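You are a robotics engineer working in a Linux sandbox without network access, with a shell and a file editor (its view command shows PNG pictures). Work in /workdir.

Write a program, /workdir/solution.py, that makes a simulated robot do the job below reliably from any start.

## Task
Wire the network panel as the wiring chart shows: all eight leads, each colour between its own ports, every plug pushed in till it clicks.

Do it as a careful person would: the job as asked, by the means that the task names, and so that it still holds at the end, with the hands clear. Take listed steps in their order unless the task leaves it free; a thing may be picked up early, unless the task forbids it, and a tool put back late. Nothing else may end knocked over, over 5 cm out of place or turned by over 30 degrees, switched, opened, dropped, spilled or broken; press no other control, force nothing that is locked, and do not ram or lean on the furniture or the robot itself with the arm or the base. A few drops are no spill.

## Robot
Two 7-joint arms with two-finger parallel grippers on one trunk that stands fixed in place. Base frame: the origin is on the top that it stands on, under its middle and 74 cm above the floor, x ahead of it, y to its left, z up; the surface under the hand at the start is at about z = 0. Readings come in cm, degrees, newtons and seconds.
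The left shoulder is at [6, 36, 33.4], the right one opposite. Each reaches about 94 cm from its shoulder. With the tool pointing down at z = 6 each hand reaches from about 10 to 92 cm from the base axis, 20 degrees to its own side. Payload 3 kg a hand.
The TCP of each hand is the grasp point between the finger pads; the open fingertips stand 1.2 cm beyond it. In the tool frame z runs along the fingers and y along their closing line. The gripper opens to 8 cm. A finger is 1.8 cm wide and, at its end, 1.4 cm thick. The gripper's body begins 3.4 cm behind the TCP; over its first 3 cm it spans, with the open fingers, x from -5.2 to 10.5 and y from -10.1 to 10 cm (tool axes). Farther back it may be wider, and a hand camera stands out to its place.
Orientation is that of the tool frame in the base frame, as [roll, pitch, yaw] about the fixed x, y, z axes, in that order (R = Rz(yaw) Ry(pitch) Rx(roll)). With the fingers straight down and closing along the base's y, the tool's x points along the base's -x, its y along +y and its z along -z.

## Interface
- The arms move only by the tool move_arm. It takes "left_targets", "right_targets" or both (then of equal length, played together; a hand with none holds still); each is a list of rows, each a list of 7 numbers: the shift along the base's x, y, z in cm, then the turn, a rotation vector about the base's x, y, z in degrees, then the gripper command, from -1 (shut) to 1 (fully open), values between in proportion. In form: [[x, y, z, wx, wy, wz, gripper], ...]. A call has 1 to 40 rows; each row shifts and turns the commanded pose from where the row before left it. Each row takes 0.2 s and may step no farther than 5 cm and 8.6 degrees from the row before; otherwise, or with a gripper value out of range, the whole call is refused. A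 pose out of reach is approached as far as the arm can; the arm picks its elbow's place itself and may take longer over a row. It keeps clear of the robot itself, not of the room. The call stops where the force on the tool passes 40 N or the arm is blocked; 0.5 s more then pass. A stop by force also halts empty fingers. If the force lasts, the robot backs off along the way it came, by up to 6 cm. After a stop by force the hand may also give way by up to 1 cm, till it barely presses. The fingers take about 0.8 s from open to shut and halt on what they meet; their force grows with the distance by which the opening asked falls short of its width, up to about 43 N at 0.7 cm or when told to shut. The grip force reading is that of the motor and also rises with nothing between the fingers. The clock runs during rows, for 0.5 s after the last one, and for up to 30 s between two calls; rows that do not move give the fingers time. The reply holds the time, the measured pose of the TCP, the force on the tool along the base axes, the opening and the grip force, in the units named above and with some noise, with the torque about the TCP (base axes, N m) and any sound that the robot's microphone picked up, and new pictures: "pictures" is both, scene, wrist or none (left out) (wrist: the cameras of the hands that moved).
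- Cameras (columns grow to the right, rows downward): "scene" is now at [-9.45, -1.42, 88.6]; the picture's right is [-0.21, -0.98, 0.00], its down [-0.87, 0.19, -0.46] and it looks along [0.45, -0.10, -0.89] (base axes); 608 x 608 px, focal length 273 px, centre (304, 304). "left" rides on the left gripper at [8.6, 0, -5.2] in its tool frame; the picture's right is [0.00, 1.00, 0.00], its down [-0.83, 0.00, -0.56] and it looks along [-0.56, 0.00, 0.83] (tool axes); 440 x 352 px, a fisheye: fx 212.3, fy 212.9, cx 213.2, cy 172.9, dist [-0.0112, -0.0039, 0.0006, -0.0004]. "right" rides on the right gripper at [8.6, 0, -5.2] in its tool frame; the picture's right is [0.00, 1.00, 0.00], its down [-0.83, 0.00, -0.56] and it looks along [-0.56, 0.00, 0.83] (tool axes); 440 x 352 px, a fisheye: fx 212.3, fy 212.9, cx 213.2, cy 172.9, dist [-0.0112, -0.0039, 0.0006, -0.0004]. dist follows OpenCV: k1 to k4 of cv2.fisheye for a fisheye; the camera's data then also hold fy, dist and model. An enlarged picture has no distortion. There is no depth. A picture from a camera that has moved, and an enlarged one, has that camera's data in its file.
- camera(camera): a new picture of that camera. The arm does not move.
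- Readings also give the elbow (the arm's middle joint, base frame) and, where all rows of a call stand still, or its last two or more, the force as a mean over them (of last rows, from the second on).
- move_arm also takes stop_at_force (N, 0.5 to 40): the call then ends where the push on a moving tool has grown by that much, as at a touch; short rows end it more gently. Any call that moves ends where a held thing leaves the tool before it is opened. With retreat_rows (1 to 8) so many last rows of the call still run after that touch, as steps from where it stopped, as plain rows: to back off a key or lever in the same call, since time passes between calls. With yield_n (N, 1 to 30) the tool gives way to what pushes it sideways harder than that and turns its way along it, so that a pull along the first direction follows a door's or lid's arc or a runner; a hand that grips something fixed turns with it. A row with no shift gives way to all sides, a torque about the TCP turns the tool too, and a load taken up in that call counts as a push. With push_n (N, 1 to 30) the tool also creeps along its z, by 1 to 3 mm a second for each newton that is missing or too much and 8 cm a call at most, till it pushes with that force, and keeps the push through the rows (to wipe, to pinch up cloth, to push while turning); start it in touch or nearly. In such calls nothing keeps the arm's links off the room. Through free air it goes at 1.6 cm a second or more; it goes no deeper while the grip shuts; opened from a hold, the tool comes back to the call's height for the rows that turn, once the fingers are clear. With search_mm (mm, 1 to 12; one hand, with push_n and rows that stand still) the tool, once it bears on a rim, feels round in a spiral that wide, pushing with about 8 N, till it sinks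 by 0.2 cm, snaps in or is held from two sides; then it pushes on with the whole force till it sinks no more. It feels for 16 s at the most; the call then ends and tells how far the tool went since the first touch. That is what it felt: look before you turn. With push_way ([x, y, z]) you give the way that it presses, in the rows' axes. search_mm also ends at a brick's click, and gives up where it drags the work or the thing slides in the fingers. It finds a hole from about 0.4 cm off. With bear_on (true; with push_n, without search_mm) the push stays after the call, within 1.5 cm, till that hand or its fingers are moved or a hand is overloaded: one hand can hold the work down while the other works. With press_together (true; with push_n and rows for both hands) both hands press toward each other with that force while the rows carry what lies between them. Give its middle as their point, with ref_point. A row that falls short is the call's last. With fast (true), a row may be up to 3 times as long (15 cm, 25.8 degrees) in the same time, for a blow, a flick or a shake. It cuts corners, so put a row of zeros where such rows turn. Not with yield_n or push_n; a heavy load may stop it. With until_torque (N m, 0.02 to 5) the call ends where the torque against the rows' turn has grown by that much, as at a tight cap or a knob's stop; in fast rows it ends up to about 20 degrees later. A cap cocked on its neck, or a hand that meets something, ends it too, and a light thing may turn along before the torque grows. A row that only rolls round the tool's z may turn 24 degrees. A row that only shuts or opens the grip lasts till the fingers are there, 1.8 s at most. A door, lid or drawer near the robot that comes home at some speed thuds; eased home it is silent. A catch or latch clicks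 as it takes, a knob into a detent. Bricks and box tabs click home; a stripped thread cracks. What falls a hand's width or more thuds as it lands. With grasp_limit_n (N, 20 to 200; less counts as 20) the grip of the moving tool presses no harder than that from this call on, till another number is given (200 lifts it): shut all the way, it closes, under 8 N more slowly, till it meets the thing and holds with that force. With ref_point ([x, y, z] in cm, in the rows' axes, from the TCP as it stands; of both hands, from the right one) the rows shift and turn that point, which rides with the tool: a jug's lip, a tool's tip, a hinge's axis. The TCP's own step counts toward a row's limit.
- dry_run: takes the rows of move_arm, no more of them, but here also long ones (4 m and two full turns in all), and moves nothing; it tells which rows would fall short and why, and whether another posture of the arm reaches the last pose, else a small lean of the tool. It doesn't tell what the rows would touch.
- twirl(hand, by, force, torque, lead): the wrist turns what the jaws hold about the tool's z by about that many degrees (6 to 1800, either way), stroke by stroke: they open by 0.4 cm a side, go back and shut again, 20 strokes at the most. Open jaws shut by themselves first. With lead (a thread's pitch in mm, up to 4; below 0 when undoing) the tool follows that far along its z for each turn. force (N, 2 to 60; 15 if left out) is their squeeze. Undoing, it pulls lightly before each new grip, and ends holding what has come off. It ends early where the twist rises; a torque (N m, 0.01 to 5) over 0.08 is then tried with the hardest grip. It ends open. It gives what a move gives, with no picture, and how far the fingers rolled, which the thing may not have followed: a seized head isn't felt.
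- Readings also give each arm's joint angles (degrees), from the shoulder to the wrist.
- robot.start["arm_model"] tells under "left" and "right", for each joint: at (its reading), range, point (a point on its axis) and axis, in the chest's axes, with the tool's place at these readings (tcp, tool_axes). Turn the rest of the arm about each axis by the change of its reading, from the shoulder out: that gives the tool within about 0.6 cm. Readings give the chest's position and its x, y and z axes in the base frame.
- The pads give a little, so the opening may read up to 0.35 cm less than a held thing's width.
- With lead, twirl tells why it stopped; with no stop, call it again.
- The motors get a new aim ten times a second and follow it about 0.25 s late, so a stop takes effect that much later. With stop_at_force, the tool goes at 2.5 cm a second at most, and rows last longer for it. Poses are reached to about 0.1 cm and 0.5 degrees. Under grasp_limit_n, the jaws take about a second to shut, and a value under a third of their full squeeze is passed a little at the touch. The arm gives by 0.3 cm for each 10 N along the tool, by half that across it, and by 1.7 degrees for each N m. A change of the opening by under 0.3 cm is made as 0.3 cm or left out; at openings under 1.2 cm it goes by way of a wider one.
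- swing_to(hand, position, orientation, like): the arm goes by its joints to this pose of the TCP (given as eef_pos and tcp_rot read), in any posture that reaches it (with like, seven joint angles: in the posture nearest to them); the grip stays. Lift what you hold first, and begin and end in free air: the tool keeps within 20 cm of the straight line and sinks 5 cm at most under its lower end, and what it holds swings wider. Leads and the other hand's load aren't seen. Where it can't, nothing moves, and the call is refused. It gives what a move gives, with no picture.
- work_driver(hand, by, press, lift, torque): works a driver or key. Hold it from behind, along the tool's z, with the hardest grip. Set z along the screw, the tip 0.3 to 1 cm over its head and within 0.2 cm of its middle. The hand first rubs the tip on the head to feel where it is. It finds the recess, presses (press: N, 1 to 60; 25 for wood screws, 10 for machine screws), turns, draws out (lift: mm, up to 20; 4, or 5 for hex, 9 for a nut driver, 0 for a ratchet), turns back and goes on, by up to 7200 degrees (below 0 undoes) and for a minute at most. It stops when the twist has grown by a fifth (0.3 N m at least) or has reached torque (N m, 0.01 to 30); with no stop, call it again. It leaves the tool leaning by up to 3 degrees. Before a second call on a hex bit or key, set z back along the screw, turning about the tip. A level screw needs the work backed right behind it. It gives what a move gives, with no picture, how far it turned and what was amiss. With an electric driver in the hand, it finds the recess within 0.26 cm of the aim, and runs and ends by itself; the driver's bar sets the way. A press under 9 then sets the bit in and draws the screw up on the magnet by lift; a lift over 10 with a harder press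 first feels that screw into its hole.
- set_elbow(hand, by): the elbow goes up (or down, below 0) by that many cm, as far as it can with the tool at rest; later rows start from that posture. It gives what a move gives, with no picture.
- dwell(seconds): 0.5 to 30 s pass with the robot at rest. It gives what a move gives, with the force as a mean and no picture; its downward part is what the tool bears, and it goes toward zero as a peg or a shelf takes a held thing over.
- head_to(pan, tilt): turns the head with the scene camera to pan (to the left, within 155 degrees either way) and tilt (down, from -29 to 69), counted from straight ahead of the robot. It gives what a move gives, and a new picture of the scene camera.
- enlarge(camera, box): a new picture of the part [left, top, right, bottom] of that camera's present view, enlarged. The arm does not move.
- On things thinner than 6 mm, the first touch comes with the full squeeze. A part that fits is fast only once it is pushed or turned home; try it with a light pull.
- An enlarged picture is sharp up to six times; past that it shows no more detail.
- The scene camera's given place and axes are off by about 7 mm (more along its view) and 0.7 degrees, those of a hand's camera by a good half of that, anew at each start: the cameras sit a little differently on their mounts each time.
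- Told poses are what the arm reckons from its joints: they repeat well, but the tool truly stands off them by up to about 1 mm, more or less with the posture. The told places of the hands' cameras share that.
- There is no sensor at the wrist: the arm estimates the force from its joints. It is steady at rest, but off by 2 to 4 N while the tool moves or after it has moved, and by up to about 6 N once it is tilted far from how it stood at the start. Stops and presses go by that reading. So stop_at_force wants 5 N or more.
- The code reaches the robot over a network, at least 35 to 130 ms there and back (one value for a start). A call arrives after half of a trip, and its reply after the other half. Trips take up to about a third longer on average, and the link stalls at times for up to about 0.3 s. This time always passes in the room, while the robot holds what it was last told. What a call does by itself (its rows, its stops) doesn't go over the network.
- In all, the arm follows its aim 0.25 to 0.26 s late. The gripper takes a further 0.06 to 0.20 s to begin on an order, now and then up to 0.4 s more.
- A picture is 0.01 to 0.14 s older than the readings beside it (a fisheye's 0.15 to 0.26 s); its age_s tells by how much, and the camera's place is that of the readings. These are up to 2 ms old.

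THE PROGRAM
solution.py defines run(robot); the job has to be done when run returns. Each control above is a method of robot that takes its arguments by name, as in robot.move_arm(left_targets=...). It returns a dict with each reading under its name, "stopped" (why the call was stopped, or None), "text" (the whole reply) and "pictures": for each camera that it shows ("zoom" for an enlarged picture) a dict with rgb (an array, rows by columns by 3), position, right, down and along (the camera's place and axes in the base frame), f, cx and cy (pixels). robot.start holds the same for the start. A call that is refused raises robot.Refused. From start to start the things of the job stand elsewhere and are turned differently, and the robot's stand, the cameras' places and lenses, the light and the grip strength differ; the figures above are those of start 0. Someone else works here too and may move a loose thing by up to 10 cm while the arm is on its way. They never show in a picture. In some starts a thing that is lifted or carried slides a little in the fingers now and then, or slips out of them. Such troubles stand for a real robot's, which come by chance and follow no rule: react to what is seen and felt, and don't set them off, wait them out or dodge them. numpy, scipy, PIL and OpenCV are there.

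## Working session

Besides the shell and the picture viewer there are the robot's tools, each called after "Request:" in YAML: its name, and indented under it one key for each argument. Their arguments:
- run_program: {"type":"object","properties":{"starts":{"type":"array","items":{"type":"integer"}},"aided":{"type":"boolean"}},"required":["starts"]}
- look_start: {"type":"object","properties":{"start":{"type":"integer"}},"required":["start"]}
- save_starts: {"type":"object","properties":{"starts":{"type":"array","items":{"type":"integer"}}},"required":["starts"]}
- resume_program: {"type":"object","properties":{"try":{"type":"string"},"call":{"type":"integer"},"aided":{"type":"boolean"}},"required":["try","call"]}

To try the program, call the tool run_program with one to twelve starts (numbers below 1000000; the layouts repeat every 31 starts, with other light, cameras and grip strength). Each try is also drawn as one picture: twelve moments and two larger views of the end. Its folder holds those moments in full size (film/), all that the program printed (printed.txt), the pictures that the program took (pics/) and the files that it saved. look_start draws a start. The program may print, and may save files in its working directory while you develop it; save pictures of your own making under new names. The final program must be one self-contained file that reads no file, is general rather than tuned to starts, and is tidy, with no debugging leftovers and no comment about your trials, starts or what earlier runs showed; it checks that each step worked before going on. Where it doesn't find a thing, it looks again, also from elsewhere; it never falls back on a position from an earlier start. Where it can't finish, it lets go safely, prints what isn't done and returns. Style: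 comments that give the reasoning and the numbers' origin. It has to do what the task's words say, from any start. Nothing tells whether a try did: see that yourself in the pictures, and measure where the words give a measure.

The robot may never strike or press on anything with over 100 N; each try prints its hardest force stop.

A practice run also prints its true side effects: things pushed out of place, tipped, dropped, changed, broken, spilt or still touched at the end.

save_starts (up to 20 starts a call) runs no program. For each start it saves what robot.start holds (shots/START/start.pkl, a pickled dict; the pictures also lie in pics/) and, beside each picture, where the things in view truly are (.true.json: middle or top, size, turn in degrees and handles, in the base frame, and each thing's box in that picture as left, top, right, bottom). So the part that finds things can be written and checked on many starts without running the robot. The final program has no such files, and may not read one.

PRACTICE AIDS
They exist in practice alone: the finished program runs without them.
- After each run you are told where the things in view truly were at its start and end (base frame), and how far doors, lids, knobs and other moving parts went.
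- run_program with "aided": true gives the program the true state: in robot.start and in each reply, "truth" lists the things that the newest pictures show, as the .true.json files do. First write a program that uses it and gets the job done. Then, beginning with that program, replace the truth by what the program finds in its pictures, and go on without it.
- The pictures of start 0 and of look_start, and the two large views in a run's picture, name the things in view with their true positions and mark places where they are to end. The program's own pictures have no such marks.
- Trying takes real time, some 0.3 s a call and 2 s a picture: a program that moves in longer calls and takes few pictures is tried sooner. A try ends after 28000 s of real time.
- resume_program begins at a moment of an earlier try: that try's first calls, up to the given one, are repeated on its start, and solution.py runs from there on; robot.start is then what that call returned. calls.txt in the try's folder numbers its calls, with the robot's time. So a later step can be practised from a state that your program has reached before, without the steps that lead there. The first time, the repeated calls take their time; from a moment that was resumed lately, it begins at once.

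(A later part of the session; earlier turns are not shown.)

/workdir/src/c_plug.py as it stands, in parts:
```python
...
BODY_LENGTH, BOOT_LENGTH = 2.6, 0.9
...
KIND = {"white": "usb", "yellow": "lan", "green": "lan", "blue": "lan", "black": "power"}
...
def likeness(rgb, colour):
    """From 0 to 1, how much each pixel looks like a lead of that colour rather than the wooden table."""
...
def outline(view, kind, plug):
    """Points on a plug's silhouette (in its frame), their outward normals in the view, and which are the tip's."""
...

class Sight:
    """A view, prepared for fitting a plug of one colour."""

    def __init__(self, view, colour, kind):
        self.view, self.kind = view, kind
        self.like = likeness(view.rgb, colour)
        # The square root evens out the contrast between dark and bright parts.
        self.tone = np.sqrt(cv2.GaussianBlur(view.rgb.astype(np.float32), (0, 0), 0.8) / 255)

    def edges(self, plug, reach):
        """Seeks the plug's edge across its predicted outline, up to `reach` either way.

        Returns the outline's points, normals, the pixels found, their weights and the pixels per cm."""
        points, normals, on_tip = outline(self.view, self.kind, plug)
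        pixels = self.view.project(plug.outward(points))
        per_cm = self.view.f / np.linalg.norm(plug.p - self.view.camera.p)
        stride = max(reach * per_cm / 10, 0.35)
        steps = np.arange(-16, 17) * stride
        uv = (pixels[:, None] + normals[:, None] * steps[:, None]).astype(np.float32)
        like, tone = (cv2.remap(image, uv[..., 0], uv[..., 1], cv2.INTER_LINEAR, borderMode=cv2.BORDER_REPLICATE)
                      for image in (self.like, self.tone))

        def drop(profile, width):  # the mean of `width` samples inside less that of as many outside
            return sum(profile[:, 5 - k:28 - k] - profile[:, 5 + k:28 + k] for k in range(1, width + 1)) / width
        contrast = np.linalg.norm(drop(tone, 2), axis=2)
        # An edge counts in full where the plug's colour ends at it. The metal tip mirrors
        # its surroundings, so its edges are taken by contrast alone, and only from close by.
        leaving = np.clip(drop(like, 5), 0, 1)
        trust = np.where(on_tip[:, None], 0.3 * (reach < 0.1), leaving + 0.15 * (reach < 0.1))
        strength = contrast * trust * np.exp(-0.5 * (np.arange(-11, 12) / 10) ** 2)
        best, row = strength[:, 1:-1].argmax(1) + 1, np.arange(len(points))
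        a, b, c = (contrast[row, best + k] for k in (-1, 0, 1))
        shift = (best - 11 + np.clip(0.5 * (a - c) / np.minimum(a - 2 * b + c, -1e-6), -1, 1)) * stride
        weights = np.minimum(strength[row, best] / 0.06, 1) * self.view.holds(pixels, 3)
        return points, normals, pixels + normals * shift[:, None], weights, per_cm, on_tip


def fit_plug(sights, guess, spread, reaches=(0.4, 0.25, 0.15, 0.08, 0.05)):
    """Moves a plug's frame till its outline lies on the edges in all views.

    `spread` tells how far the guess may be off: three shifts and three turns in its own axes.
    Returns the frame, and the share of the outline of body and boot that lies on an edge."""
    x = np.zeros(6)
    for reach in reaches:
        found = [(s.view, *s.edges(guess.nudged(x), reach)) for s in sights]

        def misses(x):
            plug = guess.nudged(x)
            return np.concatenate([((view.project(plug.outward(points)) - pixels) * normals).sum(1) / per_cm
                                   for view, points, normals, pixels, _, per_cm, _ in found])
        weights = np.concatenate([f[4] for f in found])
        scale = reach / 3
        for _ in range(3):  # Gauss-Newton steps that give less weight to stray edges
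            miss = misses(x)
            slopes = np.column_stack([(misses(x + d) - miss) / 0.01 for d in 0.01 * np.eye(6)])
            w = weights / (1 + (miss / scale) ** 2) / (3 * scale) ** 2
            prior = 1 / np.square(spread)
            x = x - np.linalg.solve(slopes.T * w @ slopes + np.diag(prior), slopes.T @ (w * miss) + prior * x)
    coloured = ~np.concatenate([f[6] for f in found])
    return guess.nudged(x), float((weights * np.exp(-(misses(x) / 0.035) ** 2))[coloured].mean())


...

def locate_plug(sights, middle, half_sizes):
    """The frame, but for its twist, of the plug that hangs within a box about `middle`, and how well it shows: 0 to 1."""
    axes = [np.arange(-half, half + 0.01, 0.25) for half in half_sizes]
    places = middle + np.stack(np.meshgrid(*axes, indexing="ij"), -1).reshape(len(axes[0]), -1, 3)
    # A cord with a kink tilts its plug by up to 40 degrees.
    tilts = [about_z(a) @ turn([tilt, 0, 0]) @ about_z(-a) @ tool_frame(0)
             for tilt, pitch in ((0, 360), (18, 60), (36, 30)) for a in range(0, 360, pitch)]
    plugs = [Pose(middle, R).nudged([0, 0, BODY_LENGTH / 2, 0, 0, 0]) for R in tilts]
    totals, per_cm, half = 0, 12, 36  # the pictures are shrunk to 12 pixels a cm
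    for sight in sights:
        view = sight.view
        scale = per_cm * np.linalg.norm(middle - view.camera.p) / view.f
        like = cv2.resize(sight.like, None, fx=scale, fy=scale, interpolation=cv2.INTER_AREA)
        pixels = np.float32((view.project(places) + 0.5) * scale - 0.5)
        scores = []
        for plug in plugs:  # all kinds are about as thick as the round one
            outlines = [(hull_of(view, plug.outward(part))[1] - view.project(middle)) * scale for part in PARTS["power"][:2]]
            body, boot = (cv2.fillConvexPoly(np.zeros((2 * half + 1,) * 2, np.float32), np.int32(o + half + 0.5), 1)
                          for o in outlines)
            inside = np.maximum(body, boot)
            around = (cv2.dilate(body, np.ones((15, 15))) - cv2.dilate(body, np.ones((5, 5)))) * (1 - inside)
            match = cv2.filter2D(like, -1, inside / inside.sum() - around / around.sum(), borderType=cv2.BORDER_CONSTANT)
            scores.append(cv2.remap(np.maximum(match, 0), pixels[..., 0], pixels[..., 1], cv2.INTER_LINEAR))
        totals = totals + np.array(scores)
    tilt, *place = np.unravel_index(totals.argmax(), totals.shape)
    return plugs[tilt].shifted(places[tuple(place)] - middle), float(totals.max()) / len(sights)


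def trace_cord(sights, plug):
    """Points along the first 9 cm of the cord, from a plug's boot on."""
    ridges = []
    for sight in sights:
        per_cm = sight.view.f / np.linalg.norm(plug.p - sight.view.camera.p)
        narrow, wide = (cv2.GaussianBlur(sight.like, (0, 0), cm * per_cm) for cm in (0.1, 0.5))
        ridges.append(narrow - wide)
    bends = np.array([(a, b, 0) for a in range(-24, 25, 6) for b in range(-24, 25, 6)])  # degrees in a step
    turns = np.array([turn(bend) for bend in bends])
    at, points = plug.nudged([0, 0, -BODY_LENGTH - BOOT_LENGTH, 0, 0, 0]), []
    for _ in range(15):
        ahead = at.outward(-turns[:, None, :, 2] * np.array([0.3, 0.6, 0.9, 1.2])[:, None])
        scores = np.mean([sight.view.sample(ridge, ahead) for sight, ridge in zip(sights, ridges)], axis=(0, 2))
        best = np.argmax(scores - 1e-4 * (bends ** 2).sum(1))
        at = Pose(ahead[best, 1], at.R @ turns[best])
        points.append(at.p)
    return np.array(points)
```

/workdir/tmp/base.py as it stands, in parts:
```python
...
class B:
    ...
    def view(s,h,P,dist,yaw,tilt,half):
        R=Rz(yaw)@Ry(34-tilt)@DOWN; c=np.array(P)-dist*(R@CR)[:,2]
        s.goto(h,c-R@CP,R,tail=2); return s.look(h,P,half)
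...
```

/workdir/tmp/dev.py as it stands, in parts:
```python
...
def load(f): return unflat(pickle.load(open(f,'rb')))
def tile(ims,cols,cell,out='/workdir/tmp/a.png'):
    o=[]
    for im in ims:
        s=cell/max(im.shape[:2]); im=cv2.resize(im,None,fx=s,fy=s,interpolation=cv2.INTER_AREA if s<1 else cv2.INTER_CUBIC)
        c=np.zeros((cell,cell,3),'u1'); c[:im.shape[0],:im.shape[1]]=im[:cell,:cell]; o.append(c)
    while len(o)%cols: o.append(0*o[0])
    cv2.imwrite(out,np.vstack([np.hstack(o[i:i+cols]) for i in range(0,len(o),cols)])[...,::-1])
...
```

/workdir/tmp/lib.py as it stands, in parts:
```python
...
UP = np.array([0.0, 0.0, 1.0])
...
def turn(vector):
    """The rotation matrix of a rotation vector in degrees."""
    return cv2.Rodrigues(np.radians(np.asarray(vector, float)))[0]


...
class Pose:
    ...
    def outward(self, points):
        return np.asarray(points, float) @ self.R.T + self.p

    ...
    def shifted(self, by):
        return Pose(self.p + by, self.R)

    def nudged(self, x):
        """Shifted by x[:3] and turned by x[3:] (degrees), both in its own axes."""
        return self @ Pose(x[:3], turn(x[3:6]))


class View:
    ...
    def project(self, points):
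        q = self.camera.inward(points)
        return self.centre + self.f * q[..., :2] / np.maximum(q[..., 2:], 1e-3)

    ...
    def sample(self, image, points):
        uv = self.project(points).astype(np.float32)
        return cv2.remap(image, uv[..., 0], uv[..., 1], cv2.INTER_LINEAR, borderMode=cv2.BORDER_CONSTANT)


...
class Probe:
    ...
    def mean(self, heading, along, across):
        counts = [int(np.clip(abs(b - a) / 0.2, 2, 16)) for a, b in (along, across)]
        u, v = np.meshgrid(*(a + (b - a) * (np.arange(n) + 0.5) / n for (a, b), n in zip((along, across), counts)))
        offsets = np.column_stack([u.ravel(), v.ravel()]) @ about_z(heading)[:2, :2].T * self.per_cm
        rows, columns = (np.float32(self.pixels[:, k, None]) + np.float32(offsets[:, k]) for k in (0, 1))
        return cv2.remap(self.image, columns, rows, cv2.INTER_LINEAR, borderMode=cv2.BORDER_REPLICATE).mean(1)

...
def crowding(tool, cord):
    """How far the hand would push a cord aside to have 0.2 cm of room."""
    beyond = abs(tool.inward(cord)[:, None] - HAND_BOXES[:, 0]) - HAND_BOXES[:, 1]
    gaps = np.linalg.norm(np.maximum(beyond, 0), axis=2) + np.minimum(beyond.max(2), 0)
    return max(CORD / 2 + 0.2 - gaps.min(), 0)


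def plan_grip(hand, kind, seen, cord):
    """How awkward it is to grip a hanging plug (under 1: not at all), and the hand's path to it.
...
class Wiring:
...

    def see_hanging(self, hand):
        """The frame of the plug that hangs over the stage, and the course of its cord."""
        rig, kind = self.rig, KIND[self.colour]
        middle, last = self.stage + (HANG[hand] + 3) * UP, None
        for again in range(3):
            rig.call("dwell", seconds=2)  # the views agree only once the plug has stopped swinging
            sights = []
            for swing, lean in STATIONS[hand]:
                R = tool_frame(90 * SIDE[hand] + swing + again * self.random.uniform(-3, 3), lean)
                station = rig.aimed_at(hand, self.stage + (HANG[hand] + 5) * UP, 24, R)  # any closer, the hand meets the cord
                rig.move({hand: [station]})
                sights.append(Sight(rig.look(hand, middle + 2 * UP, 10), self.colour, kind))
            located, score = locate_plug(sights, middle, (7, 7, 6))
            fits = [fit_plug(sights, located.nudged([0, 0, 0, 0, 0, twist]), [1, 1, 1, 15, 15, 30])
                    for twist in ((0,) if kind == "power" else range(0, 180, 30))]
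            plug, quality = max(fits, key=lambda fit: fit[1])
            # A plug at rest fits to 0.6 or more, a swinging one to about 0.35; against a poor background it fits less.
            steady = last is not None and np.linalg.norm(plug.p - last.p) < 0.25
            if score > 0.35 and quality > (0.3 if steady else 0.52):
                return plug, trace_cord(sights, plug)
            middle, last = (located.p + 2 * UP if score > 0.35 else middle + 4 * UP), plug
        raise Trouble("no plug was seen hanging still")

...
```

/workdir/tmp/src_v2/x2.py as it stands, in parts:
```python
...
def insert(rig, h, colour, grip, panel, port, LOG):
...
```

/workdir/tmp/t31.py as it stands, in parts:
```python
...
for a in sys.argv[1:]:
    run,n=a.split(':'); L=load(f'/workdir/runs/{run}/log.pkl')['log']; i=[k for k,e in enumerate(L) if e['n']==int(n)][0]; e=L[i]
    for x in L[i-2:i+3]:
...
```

View /workdir/tmp/a.png

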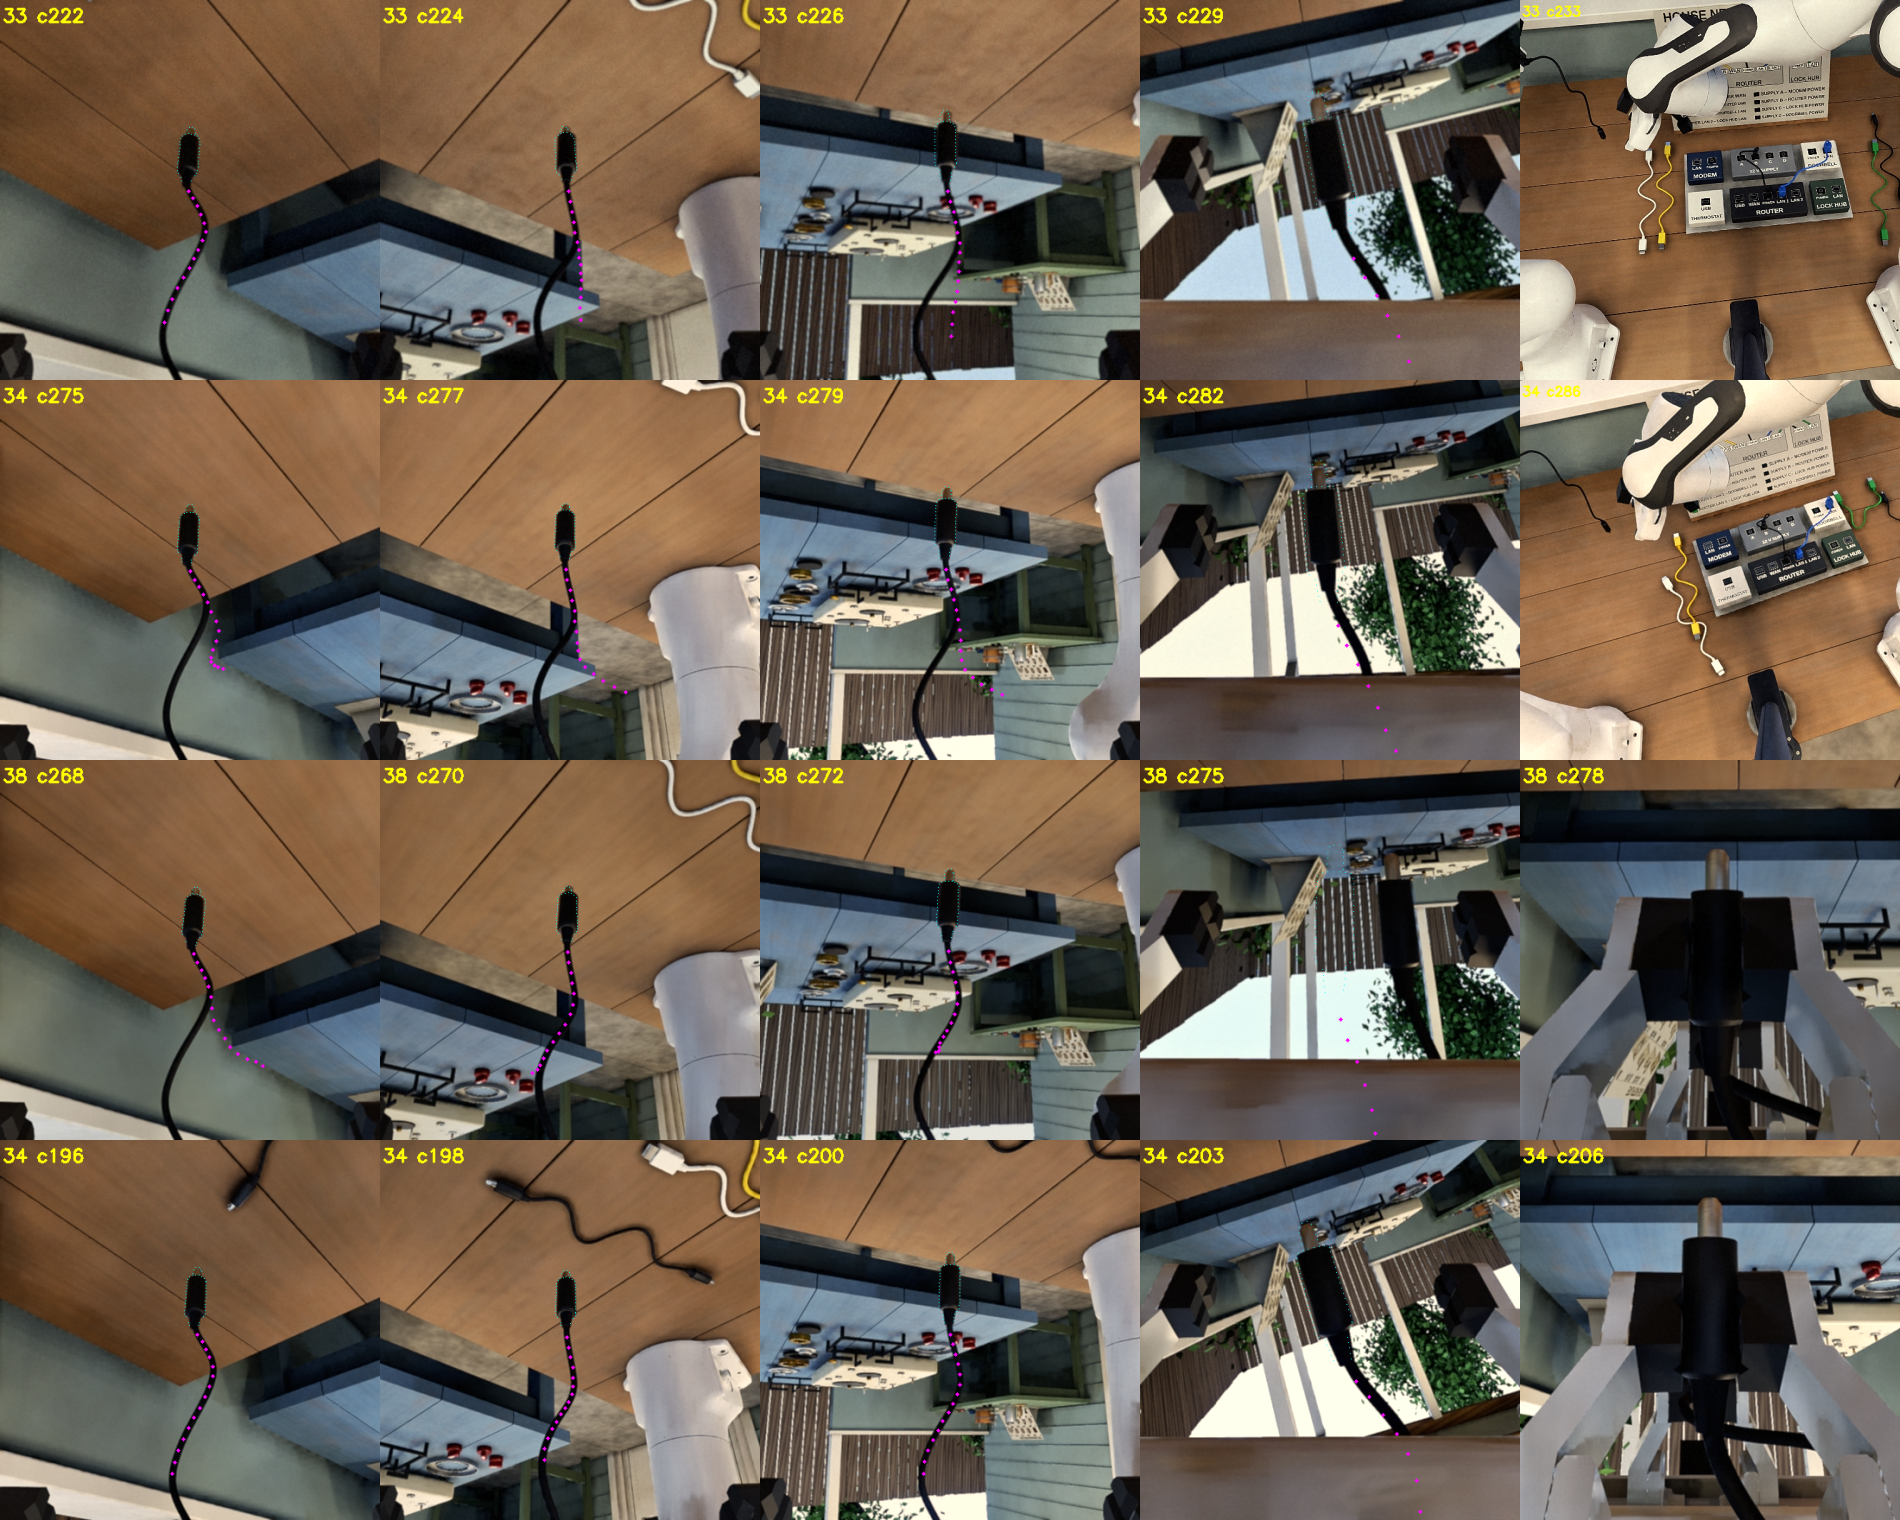

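```bash
cd /workdir && python - <<'EOF'
s=open('src/c_plug.py').read()
a=s.index("class Sight:"); b=s.index("    def edges(self")
s=s[:a]+'''class Sight:
    """A view, prepared for fitting a plug of one colour."""

    def __init__(self, view, colour, kind):
        self.view, self.kind = view, kind
        # The square root evens out the contrast between dark and bright parts.
        self.tone = np.sqrt(cv2.GaussianBlur(view.rgb.astype(np.float32), (0, 0), 0.85) / 255)
        self.slopes = [cv2.Sobel(self.tone, cv2.CV_32F, *order) / 8 for order in ((1, 0), (0, 1))]
        self.like = likeness(view.rgb, colour)
        if colour == "black":  # beyond the table much else lacks colour, but from the side a black lead is darker
            grey = self.tone.mean(2)
            self.like = (0.3 + 0.7 * self.like) * np.clip((0.8 - grey / np.percentile(grey, 65)) / 0.3, 0, 1)

    def edginess(self, points, normals):
        """From 0 to 1, how far an edge runs across these normals at each row of points; a faint one counts almost in full."""
        across = np.linalg.norm(sum(self.view.sample(slope, points) * normals[:, k, None] for k, slope in enumerate(self.slopes)), axis=2)
        return (across / (across + 0.015)).mean(1)

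'''+s[b:]
s=s.replace('''        Returns the outline's points, normals, the pixels found, their weights and the pixels per cm."""''','''        Returns the outline's points and normals, the pixels found, their weights, the pixels per cm and which are the tip's."""''')
a=s.index("def fit_plug("); b=s.index("def locate_plug(")
s=s[:a]+'''def fit_plug(sights, guess):
    """Moves a plug's frame till its outline lies on the edges in all views.

    Returns the frame, the share of the outline of body and boot that lies on an edge, how well
    the tip's outline does, and how far the plug seems to have moved between the views."""
    # The unknowns, with how far each may be off: three shifts and three turns in the plug's
    # axes, how much blur has thinned it, and for each view a shift across the line of sight.
    spread = np.array([1, 1, 1, 15, 15, 30, 0.03] + [0.1] * 2 * len(sights))
    x = np.zeros(len(spread))

    def placed(x):
        return [guess.nudged(x).shifted(sight.view.camera.R[:, :2] @ shift) for sight, shift in zip(sights, x[7:].reshape(-1, 2))]

    def misses(x):
        return np.concatenate([((sight.view.project(plug.outward(points)) - pixels) * normals).sum(1) / per_cm - x[6]
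                               for sight, plug, (points, normals, pixels, _, per_cm, _) in zip(sights, placed(x), found)])
    for reach in (0.4, 0.25, 0.15, 0.08, 0.05):
        found = [sight.edges(plug, reach) for sight, plug in zip(sights, placed(x))]
        weights, scale = np.concatenate([f[3] for f in found]), reach / 3
        for _ in range(3):  # Gauss-Newton steps that give less weight to stray edges
            miss = misses(x)
            slopes = np.column_stack([(misses(x + d) - miss) / 0.01 for d in 0.01 * np.eye(len(x))])
            w = weights / (1 + (miss / scale) ** 2) / (3 * scale) ** 2
            x = x - np.linalg.solve(slopes.T * w @ slopes + np.diag(spread ** -2), slopes.T @ (w * miss) + x / spread ** 2)
    body = (weights * np.exp(-(misses(x) / 0.035) ** 2))[~np.concatenate([f[5] for f in found])].mean()
    tips = [sight.edginess(plug.outward(points[None, on_tip]), normals[on_tip])
            for sight, plug, (points, normals, *_, on_tip) in zip(sights, placed(x), found) if on_tip.any()]
    return guess.nudged(x), float(body), float(np.mean(tips or 0)), float(abs(x[7:]).max())


def fit_held(sight, guess):
    """A plug's frame in the fingers, where colour is no help, and how well its outline then lies on edges.

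    The pads leave it free only to slide and tilt in their own plane. The camera looks along
    that plane, so one of the shifts shows only in the plug's size and the tilt hardly at all."""
    points, normals, _ = outline(sight.view, sight.kind, guess)
    points = points * (0.98 if sight.kind == "power" else 0.99)  # the rounded edges mirror what lies behind them

    def best_of(middle, half_sizes, pitches):
        axes = [m + np.arange(-h, h + 1e-6, pitch) for m, h, pitch in zip(middle, half_sizes, pitches)]
        shifts = np.stack(np.meshgrid(*axes), -1).reshape(-1, 3)
        scores = sight.edginess(guess.outward(points + shifts[:, None]), normals)
        return shifts[scores.argmax()], float(scores.max())
    shift, _ = best_of((-0.2, 0, 0), (0.9, 0.15, 1.2), (0.1, 0.03, 0.04))
    shift, quality = best_of(shift, (0.12, 0.02, 0.04), (0.02, 0.01, 0.01))
    return guess.nudged([*shift, 0, 0, 0]), quality


'''+s[b:]
a=s.index("def trace_cord(")
s=s[:a]+'''def trace_cord(sights, plug):
    """Points along the first 9 cm of the cord, from a plug's boot on: the smooth course that most views show."""
    ridges = []
    for sight in sights:  # what has the lead's colour and is too thin to be anything else
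        per_cm = sight.view.f / np.linalg.norm(plug.p - sight.view.camera.p)
        disc = cv2.getStructuringElement(cv2.MORPH_ELLIPSE, (int(0.55 * per_cm) * 2 + 1,) * 2)
        thin = sight.like - 0.7 * cv2.morphologyEx(sight.like, cv2.MORPH_OPEN, disc)
        ridges.append(cv2.GaussianBlur(thin, (0, 0), 0.12 * per_cm))
    bends = np.array([(a, b, 0) for a in range(-24, 25, 6) for b in range(-24, 25, 6)])  # degrees in a step of 0.6 cm
    turns = np.array([turn(bend) for bend in bends])
    boot = plug.nudged([0, 0, -BODY_LENGTH - BOOT_LENGTH, 0, 0, 0])
    courses, axes, totals = boot.p[None, None], boot.R[None], np.zeros(1)
    for _ in range(15):  # each of the best courses so far is tried with each bend
        turned = axes[:, None] @ turns
        ends = courses[:, -1:] - 0.6 * turned[..., 2]
        seen = np.mean([np.sqrt(sight.view.sample(ridge, ends) + 0.05) for sight, ridge in zip(sights, ridges)], axis=0)
        scores = totals[:, None] + seen - 2e-4 * (bends ** 2).sum(1) - 0.2 * turned[..., 2, 2] ** -0 * (1 - turned[..., 2, 2] ** 2)
        best = np.unravel_index(np.argsort(-scores.ravel())[:300], scores.shape)
        courses, axes, totals = np.hstack([courses[best[0]], ends[best][:, None]]), turned[best], scores[best]
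    return courses[0, 1:]
'''
s=s.replace(" - 0.2 * turned[..., 2, 2] ** -0 * (1 - turned[..., 2, 2] ** 2)"," - 0.4 * turned[..., 2, 2]")
s=s.replace("with each bend\n","with each bend; it should lead upward\n")
open('src/c_plug.py','w').write(s)
EOF
cat > tmp/t32.py <<'EOF'
import sys,time; sys.path.insert(0,'/workdir/tmp')
from dev import *
np.set_printoptions(suppress=True,precision=1,linewidth=200)
ims=[]
for run in sys.argv[2:]:
    D=load(f'/workdir/runs/{run}/log.pkl'); L=D['log']
    idx=[i for i,e in enumerate(L) if e['tag']=='see_hanging' and e['fits'] and e['colour'] in sys.argv[1]]
    for i in idx:
        e=L[i]; kind=KIND[e['colour']]; t=time.time(); S_=[Sight(x['view'],e['colour'],kind) for x in L[i-2:i+1]]
        loc,sc=locate_plug(S_,e['point']-2*UP,(7,7,6))
        fits=[fit_plug(S_,loc.nudged([0,0,0,0,0,tw])) for tw in ((0,) if kind=='power' else range(0,180,30))]
        p,q,g,m=max(fits,key=lambda f:f[1]+f[2]); t1=time.time(); cord=trace_cord(S_,p); t2=time.time()
        c,path=plan_grip(e['name'],kind,p,cord); T=path[-1]
        print(run[-2:],e['n'],e['name'][0],f"sc {sc:.2f}/{e['located'][1]:.2f} q {q:.2f} g {g:.2f} m {m:.2f}",p.p,np.degrees(p.R[:2,2]),f"roll {np.degrees(np.arcsin(T.R[:,1]@p.R[:,2])):.0f} entry {(path[1].p-T.p)@T.R[:,1]:.0f} crowd {crowding(path[1],cord):.1f} {crowding(T,cord):.1f} t {t1-t:.1f} {t2-t1:.2f}")
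        if 'cord' in e or i==idx[-1]:
          for s in S_:
            im=s.view.rgb.copy()
            for c in s.view.project(cord): cv2.circle(im,(int(c[0]),int(c[1])),2,(255,0,255),-1)
            cv2.putText(im,f"{run[-2:]} c{e['n']}",(3,25),0,.7,(255,255,0),2); ims.append(im[40:,60:-60])
tile(ims[:36],9,220)
EOF
python tmp/t32.py black 022_start33 022_start34 022_start38
```

```text
33 137 r sc 0.65/0.67 q 0.69 g 0.80 m 0.03 [44.8 25.1 16.4] [-3.2 -0.1] roll -16 entry -2 crowd 0.0 0.3 t 0.3 0.07
33 144 r sc 0.61/0.62 q 0.69 g 0.79 m 0.04 [44.8 25.  16.5] [-3.1 -0.6] roll -16 entry -2 crowd 0.0 0.4 t 0.3 0.06
33 161 l sc 0.53/0.49 q 0.83 g 0.83 m 0.01 [44.2 26.6  6.4] [-5.3 -8.3] roll 12 entry 2 crowd 0.0 0.3 t 0.3 0.06
33 168 l sc 0.56/0.52 q 0.84 g 0.81 m 0.01 [44.3 26.6  6.4] [-5.1 -8.3] roll 12 entry 2 crowd 0.0 0.4 t 0.2 0.07
33 219 r sc 0.63/0.65 q 0.66 g 0.74 m 0.02 [44.8 26.1 16.2] [-2.3  1.9] roll -16 entry -2 crowd 0.0 0.5 t 0.2 0.06
33 226 r sc 0.63/0.65 q 0.66 g 0.77 m 0.04 [44.8 26.1 16.2] [-2.3  1.9] roll -16 entry -2 crowd 0.0 0.5 t 0.3 0.07
33 244 r sc 0.60/0.62 q 0.66 g 0.75 m 0.03 [45.3 25.5 17.6] [-1.6  2.9] roll -16 entry -2 crowd 0.0 0.4 t 0.3 0.06
33 251 r sc 0.61/0.62 q 0.67 g 0.74 m 0.04 [45.3 25.5 17.6] [-1.6  2.9] roll -16 entry -2 crowd 0.0 0.5 t 0.3 0.06
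33 268 l sc 0.48/0.43 q 0.81 g 0.75 m 0.01 [44.5 24.9  7.9] [ -5.4 -10.1] roll 12 entry 2 crowd 0.0 0.4 t 0.3 0.06
33 275 l sc 0.56/0.50 q 0.81 g 0.77 m 0.01 [44.4 24.9  7.9] [ -5.4 -10. ] roll 12 entry 2 crowd 0.0 0.3 t 0.2 0.07
33 282 l sc 0.50/0.42 q 0.81 g 0.73 m 0.04 [44.4 25.   7.9] [-5.4 -9.6] roll 12 entry 2 crowd 0.0 0.3 t 0.3 0.06
34 193 r sc 0.65/0.63 q 0.73 g 0.79 m 0.04 [44.9 21.1 16.4] [-2.5  0.6] roll -16 entry -2 crowd 0.0 0.4 t 0.3 0.06
34 200 r sc 0.66/0.64 q 0.73 g 0.77 m 0.03 [44.9 21.1 16.4] [-2.7  0.7] roll -16 entry -2 crowd 0.0 0.4 t 0.2 0.06
34 217 l sc 0.60/0.54 q 0.82 g 0.85 m 0.02 [44.6 22.1  6.4] [-2.1 -8.8] roll 8 entry 2 crowd 0.0 0.8 t 0.3 0.06
34 224 l sc 0.62/0.56 q 0.82 g 0.85 m 0.03 [44.6 22.1  6.4] [-2.2 -8.9] roll 8 entry 2 crowd 0.0 0.8 t 0.3 0.07
34 272 r sc 0.62/0.62 q 0.69 g 0.83 m 0.04 [44.8 21.9 16.1] [-3.1  0.9] roll -16 entry -2 crowd 0.0 0.3 t 0.3 0.07
34 279 r sc 0.63/0.64 q 0.71 g 0.83 m 0.02 [44.7 21.9 16.1] [-3.1  1. ] roll -16 entry -2 crowd 0.0 0.4 t 0.3 0.06
38 192 r sc 0.61/0.60 q 0.66 g 0.74 m 0.05 [44.8 20.6 16.1] [-3.3  0.8] roll -16 entry -2 crowd 0.0 0.3 t 0.2 0.06
38 199 r sc 0.60/0.60 q 0.67 g 0.76 m 0.03 [44.7 20.7 16. ] [-3.3  0.5] roll -16 entry -2 crowd 0.0 0.3 t 0.3 0.06
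38 216 l sc 0.58/0.51 q 0.71 g 0.85 m 0.02 [44.6 21.1  6.3] [-2.7 -9.3] roll 12 entry 2 crowd 0.0 0.6 t 0.3 0.06
38 223 l sc 0.59/0.51 q 0.70 g 0.82 m 0.02 [44.7 21.1  6.4] [-2.6 -9. ] roll 8 entry 2 crowd 0.0 0.7 t 0.2 0.06
38 265 r sc 0.62/0.60 q 0.67 g 0.81 m 0.06 [44.7 20.4 16.3] [-3.3  0.3] roll -16 entry -2 crowd 0.0 0.3 t 0.3 0.07
38 272 r sc 0.63/0.62 q 0.72 g 0.80 m 0.05 [44.7 20.4 16.3] [-3.3  0.3] roll -16 entry -2 crowd 0.0 0.3 t 0.3 0.06
```

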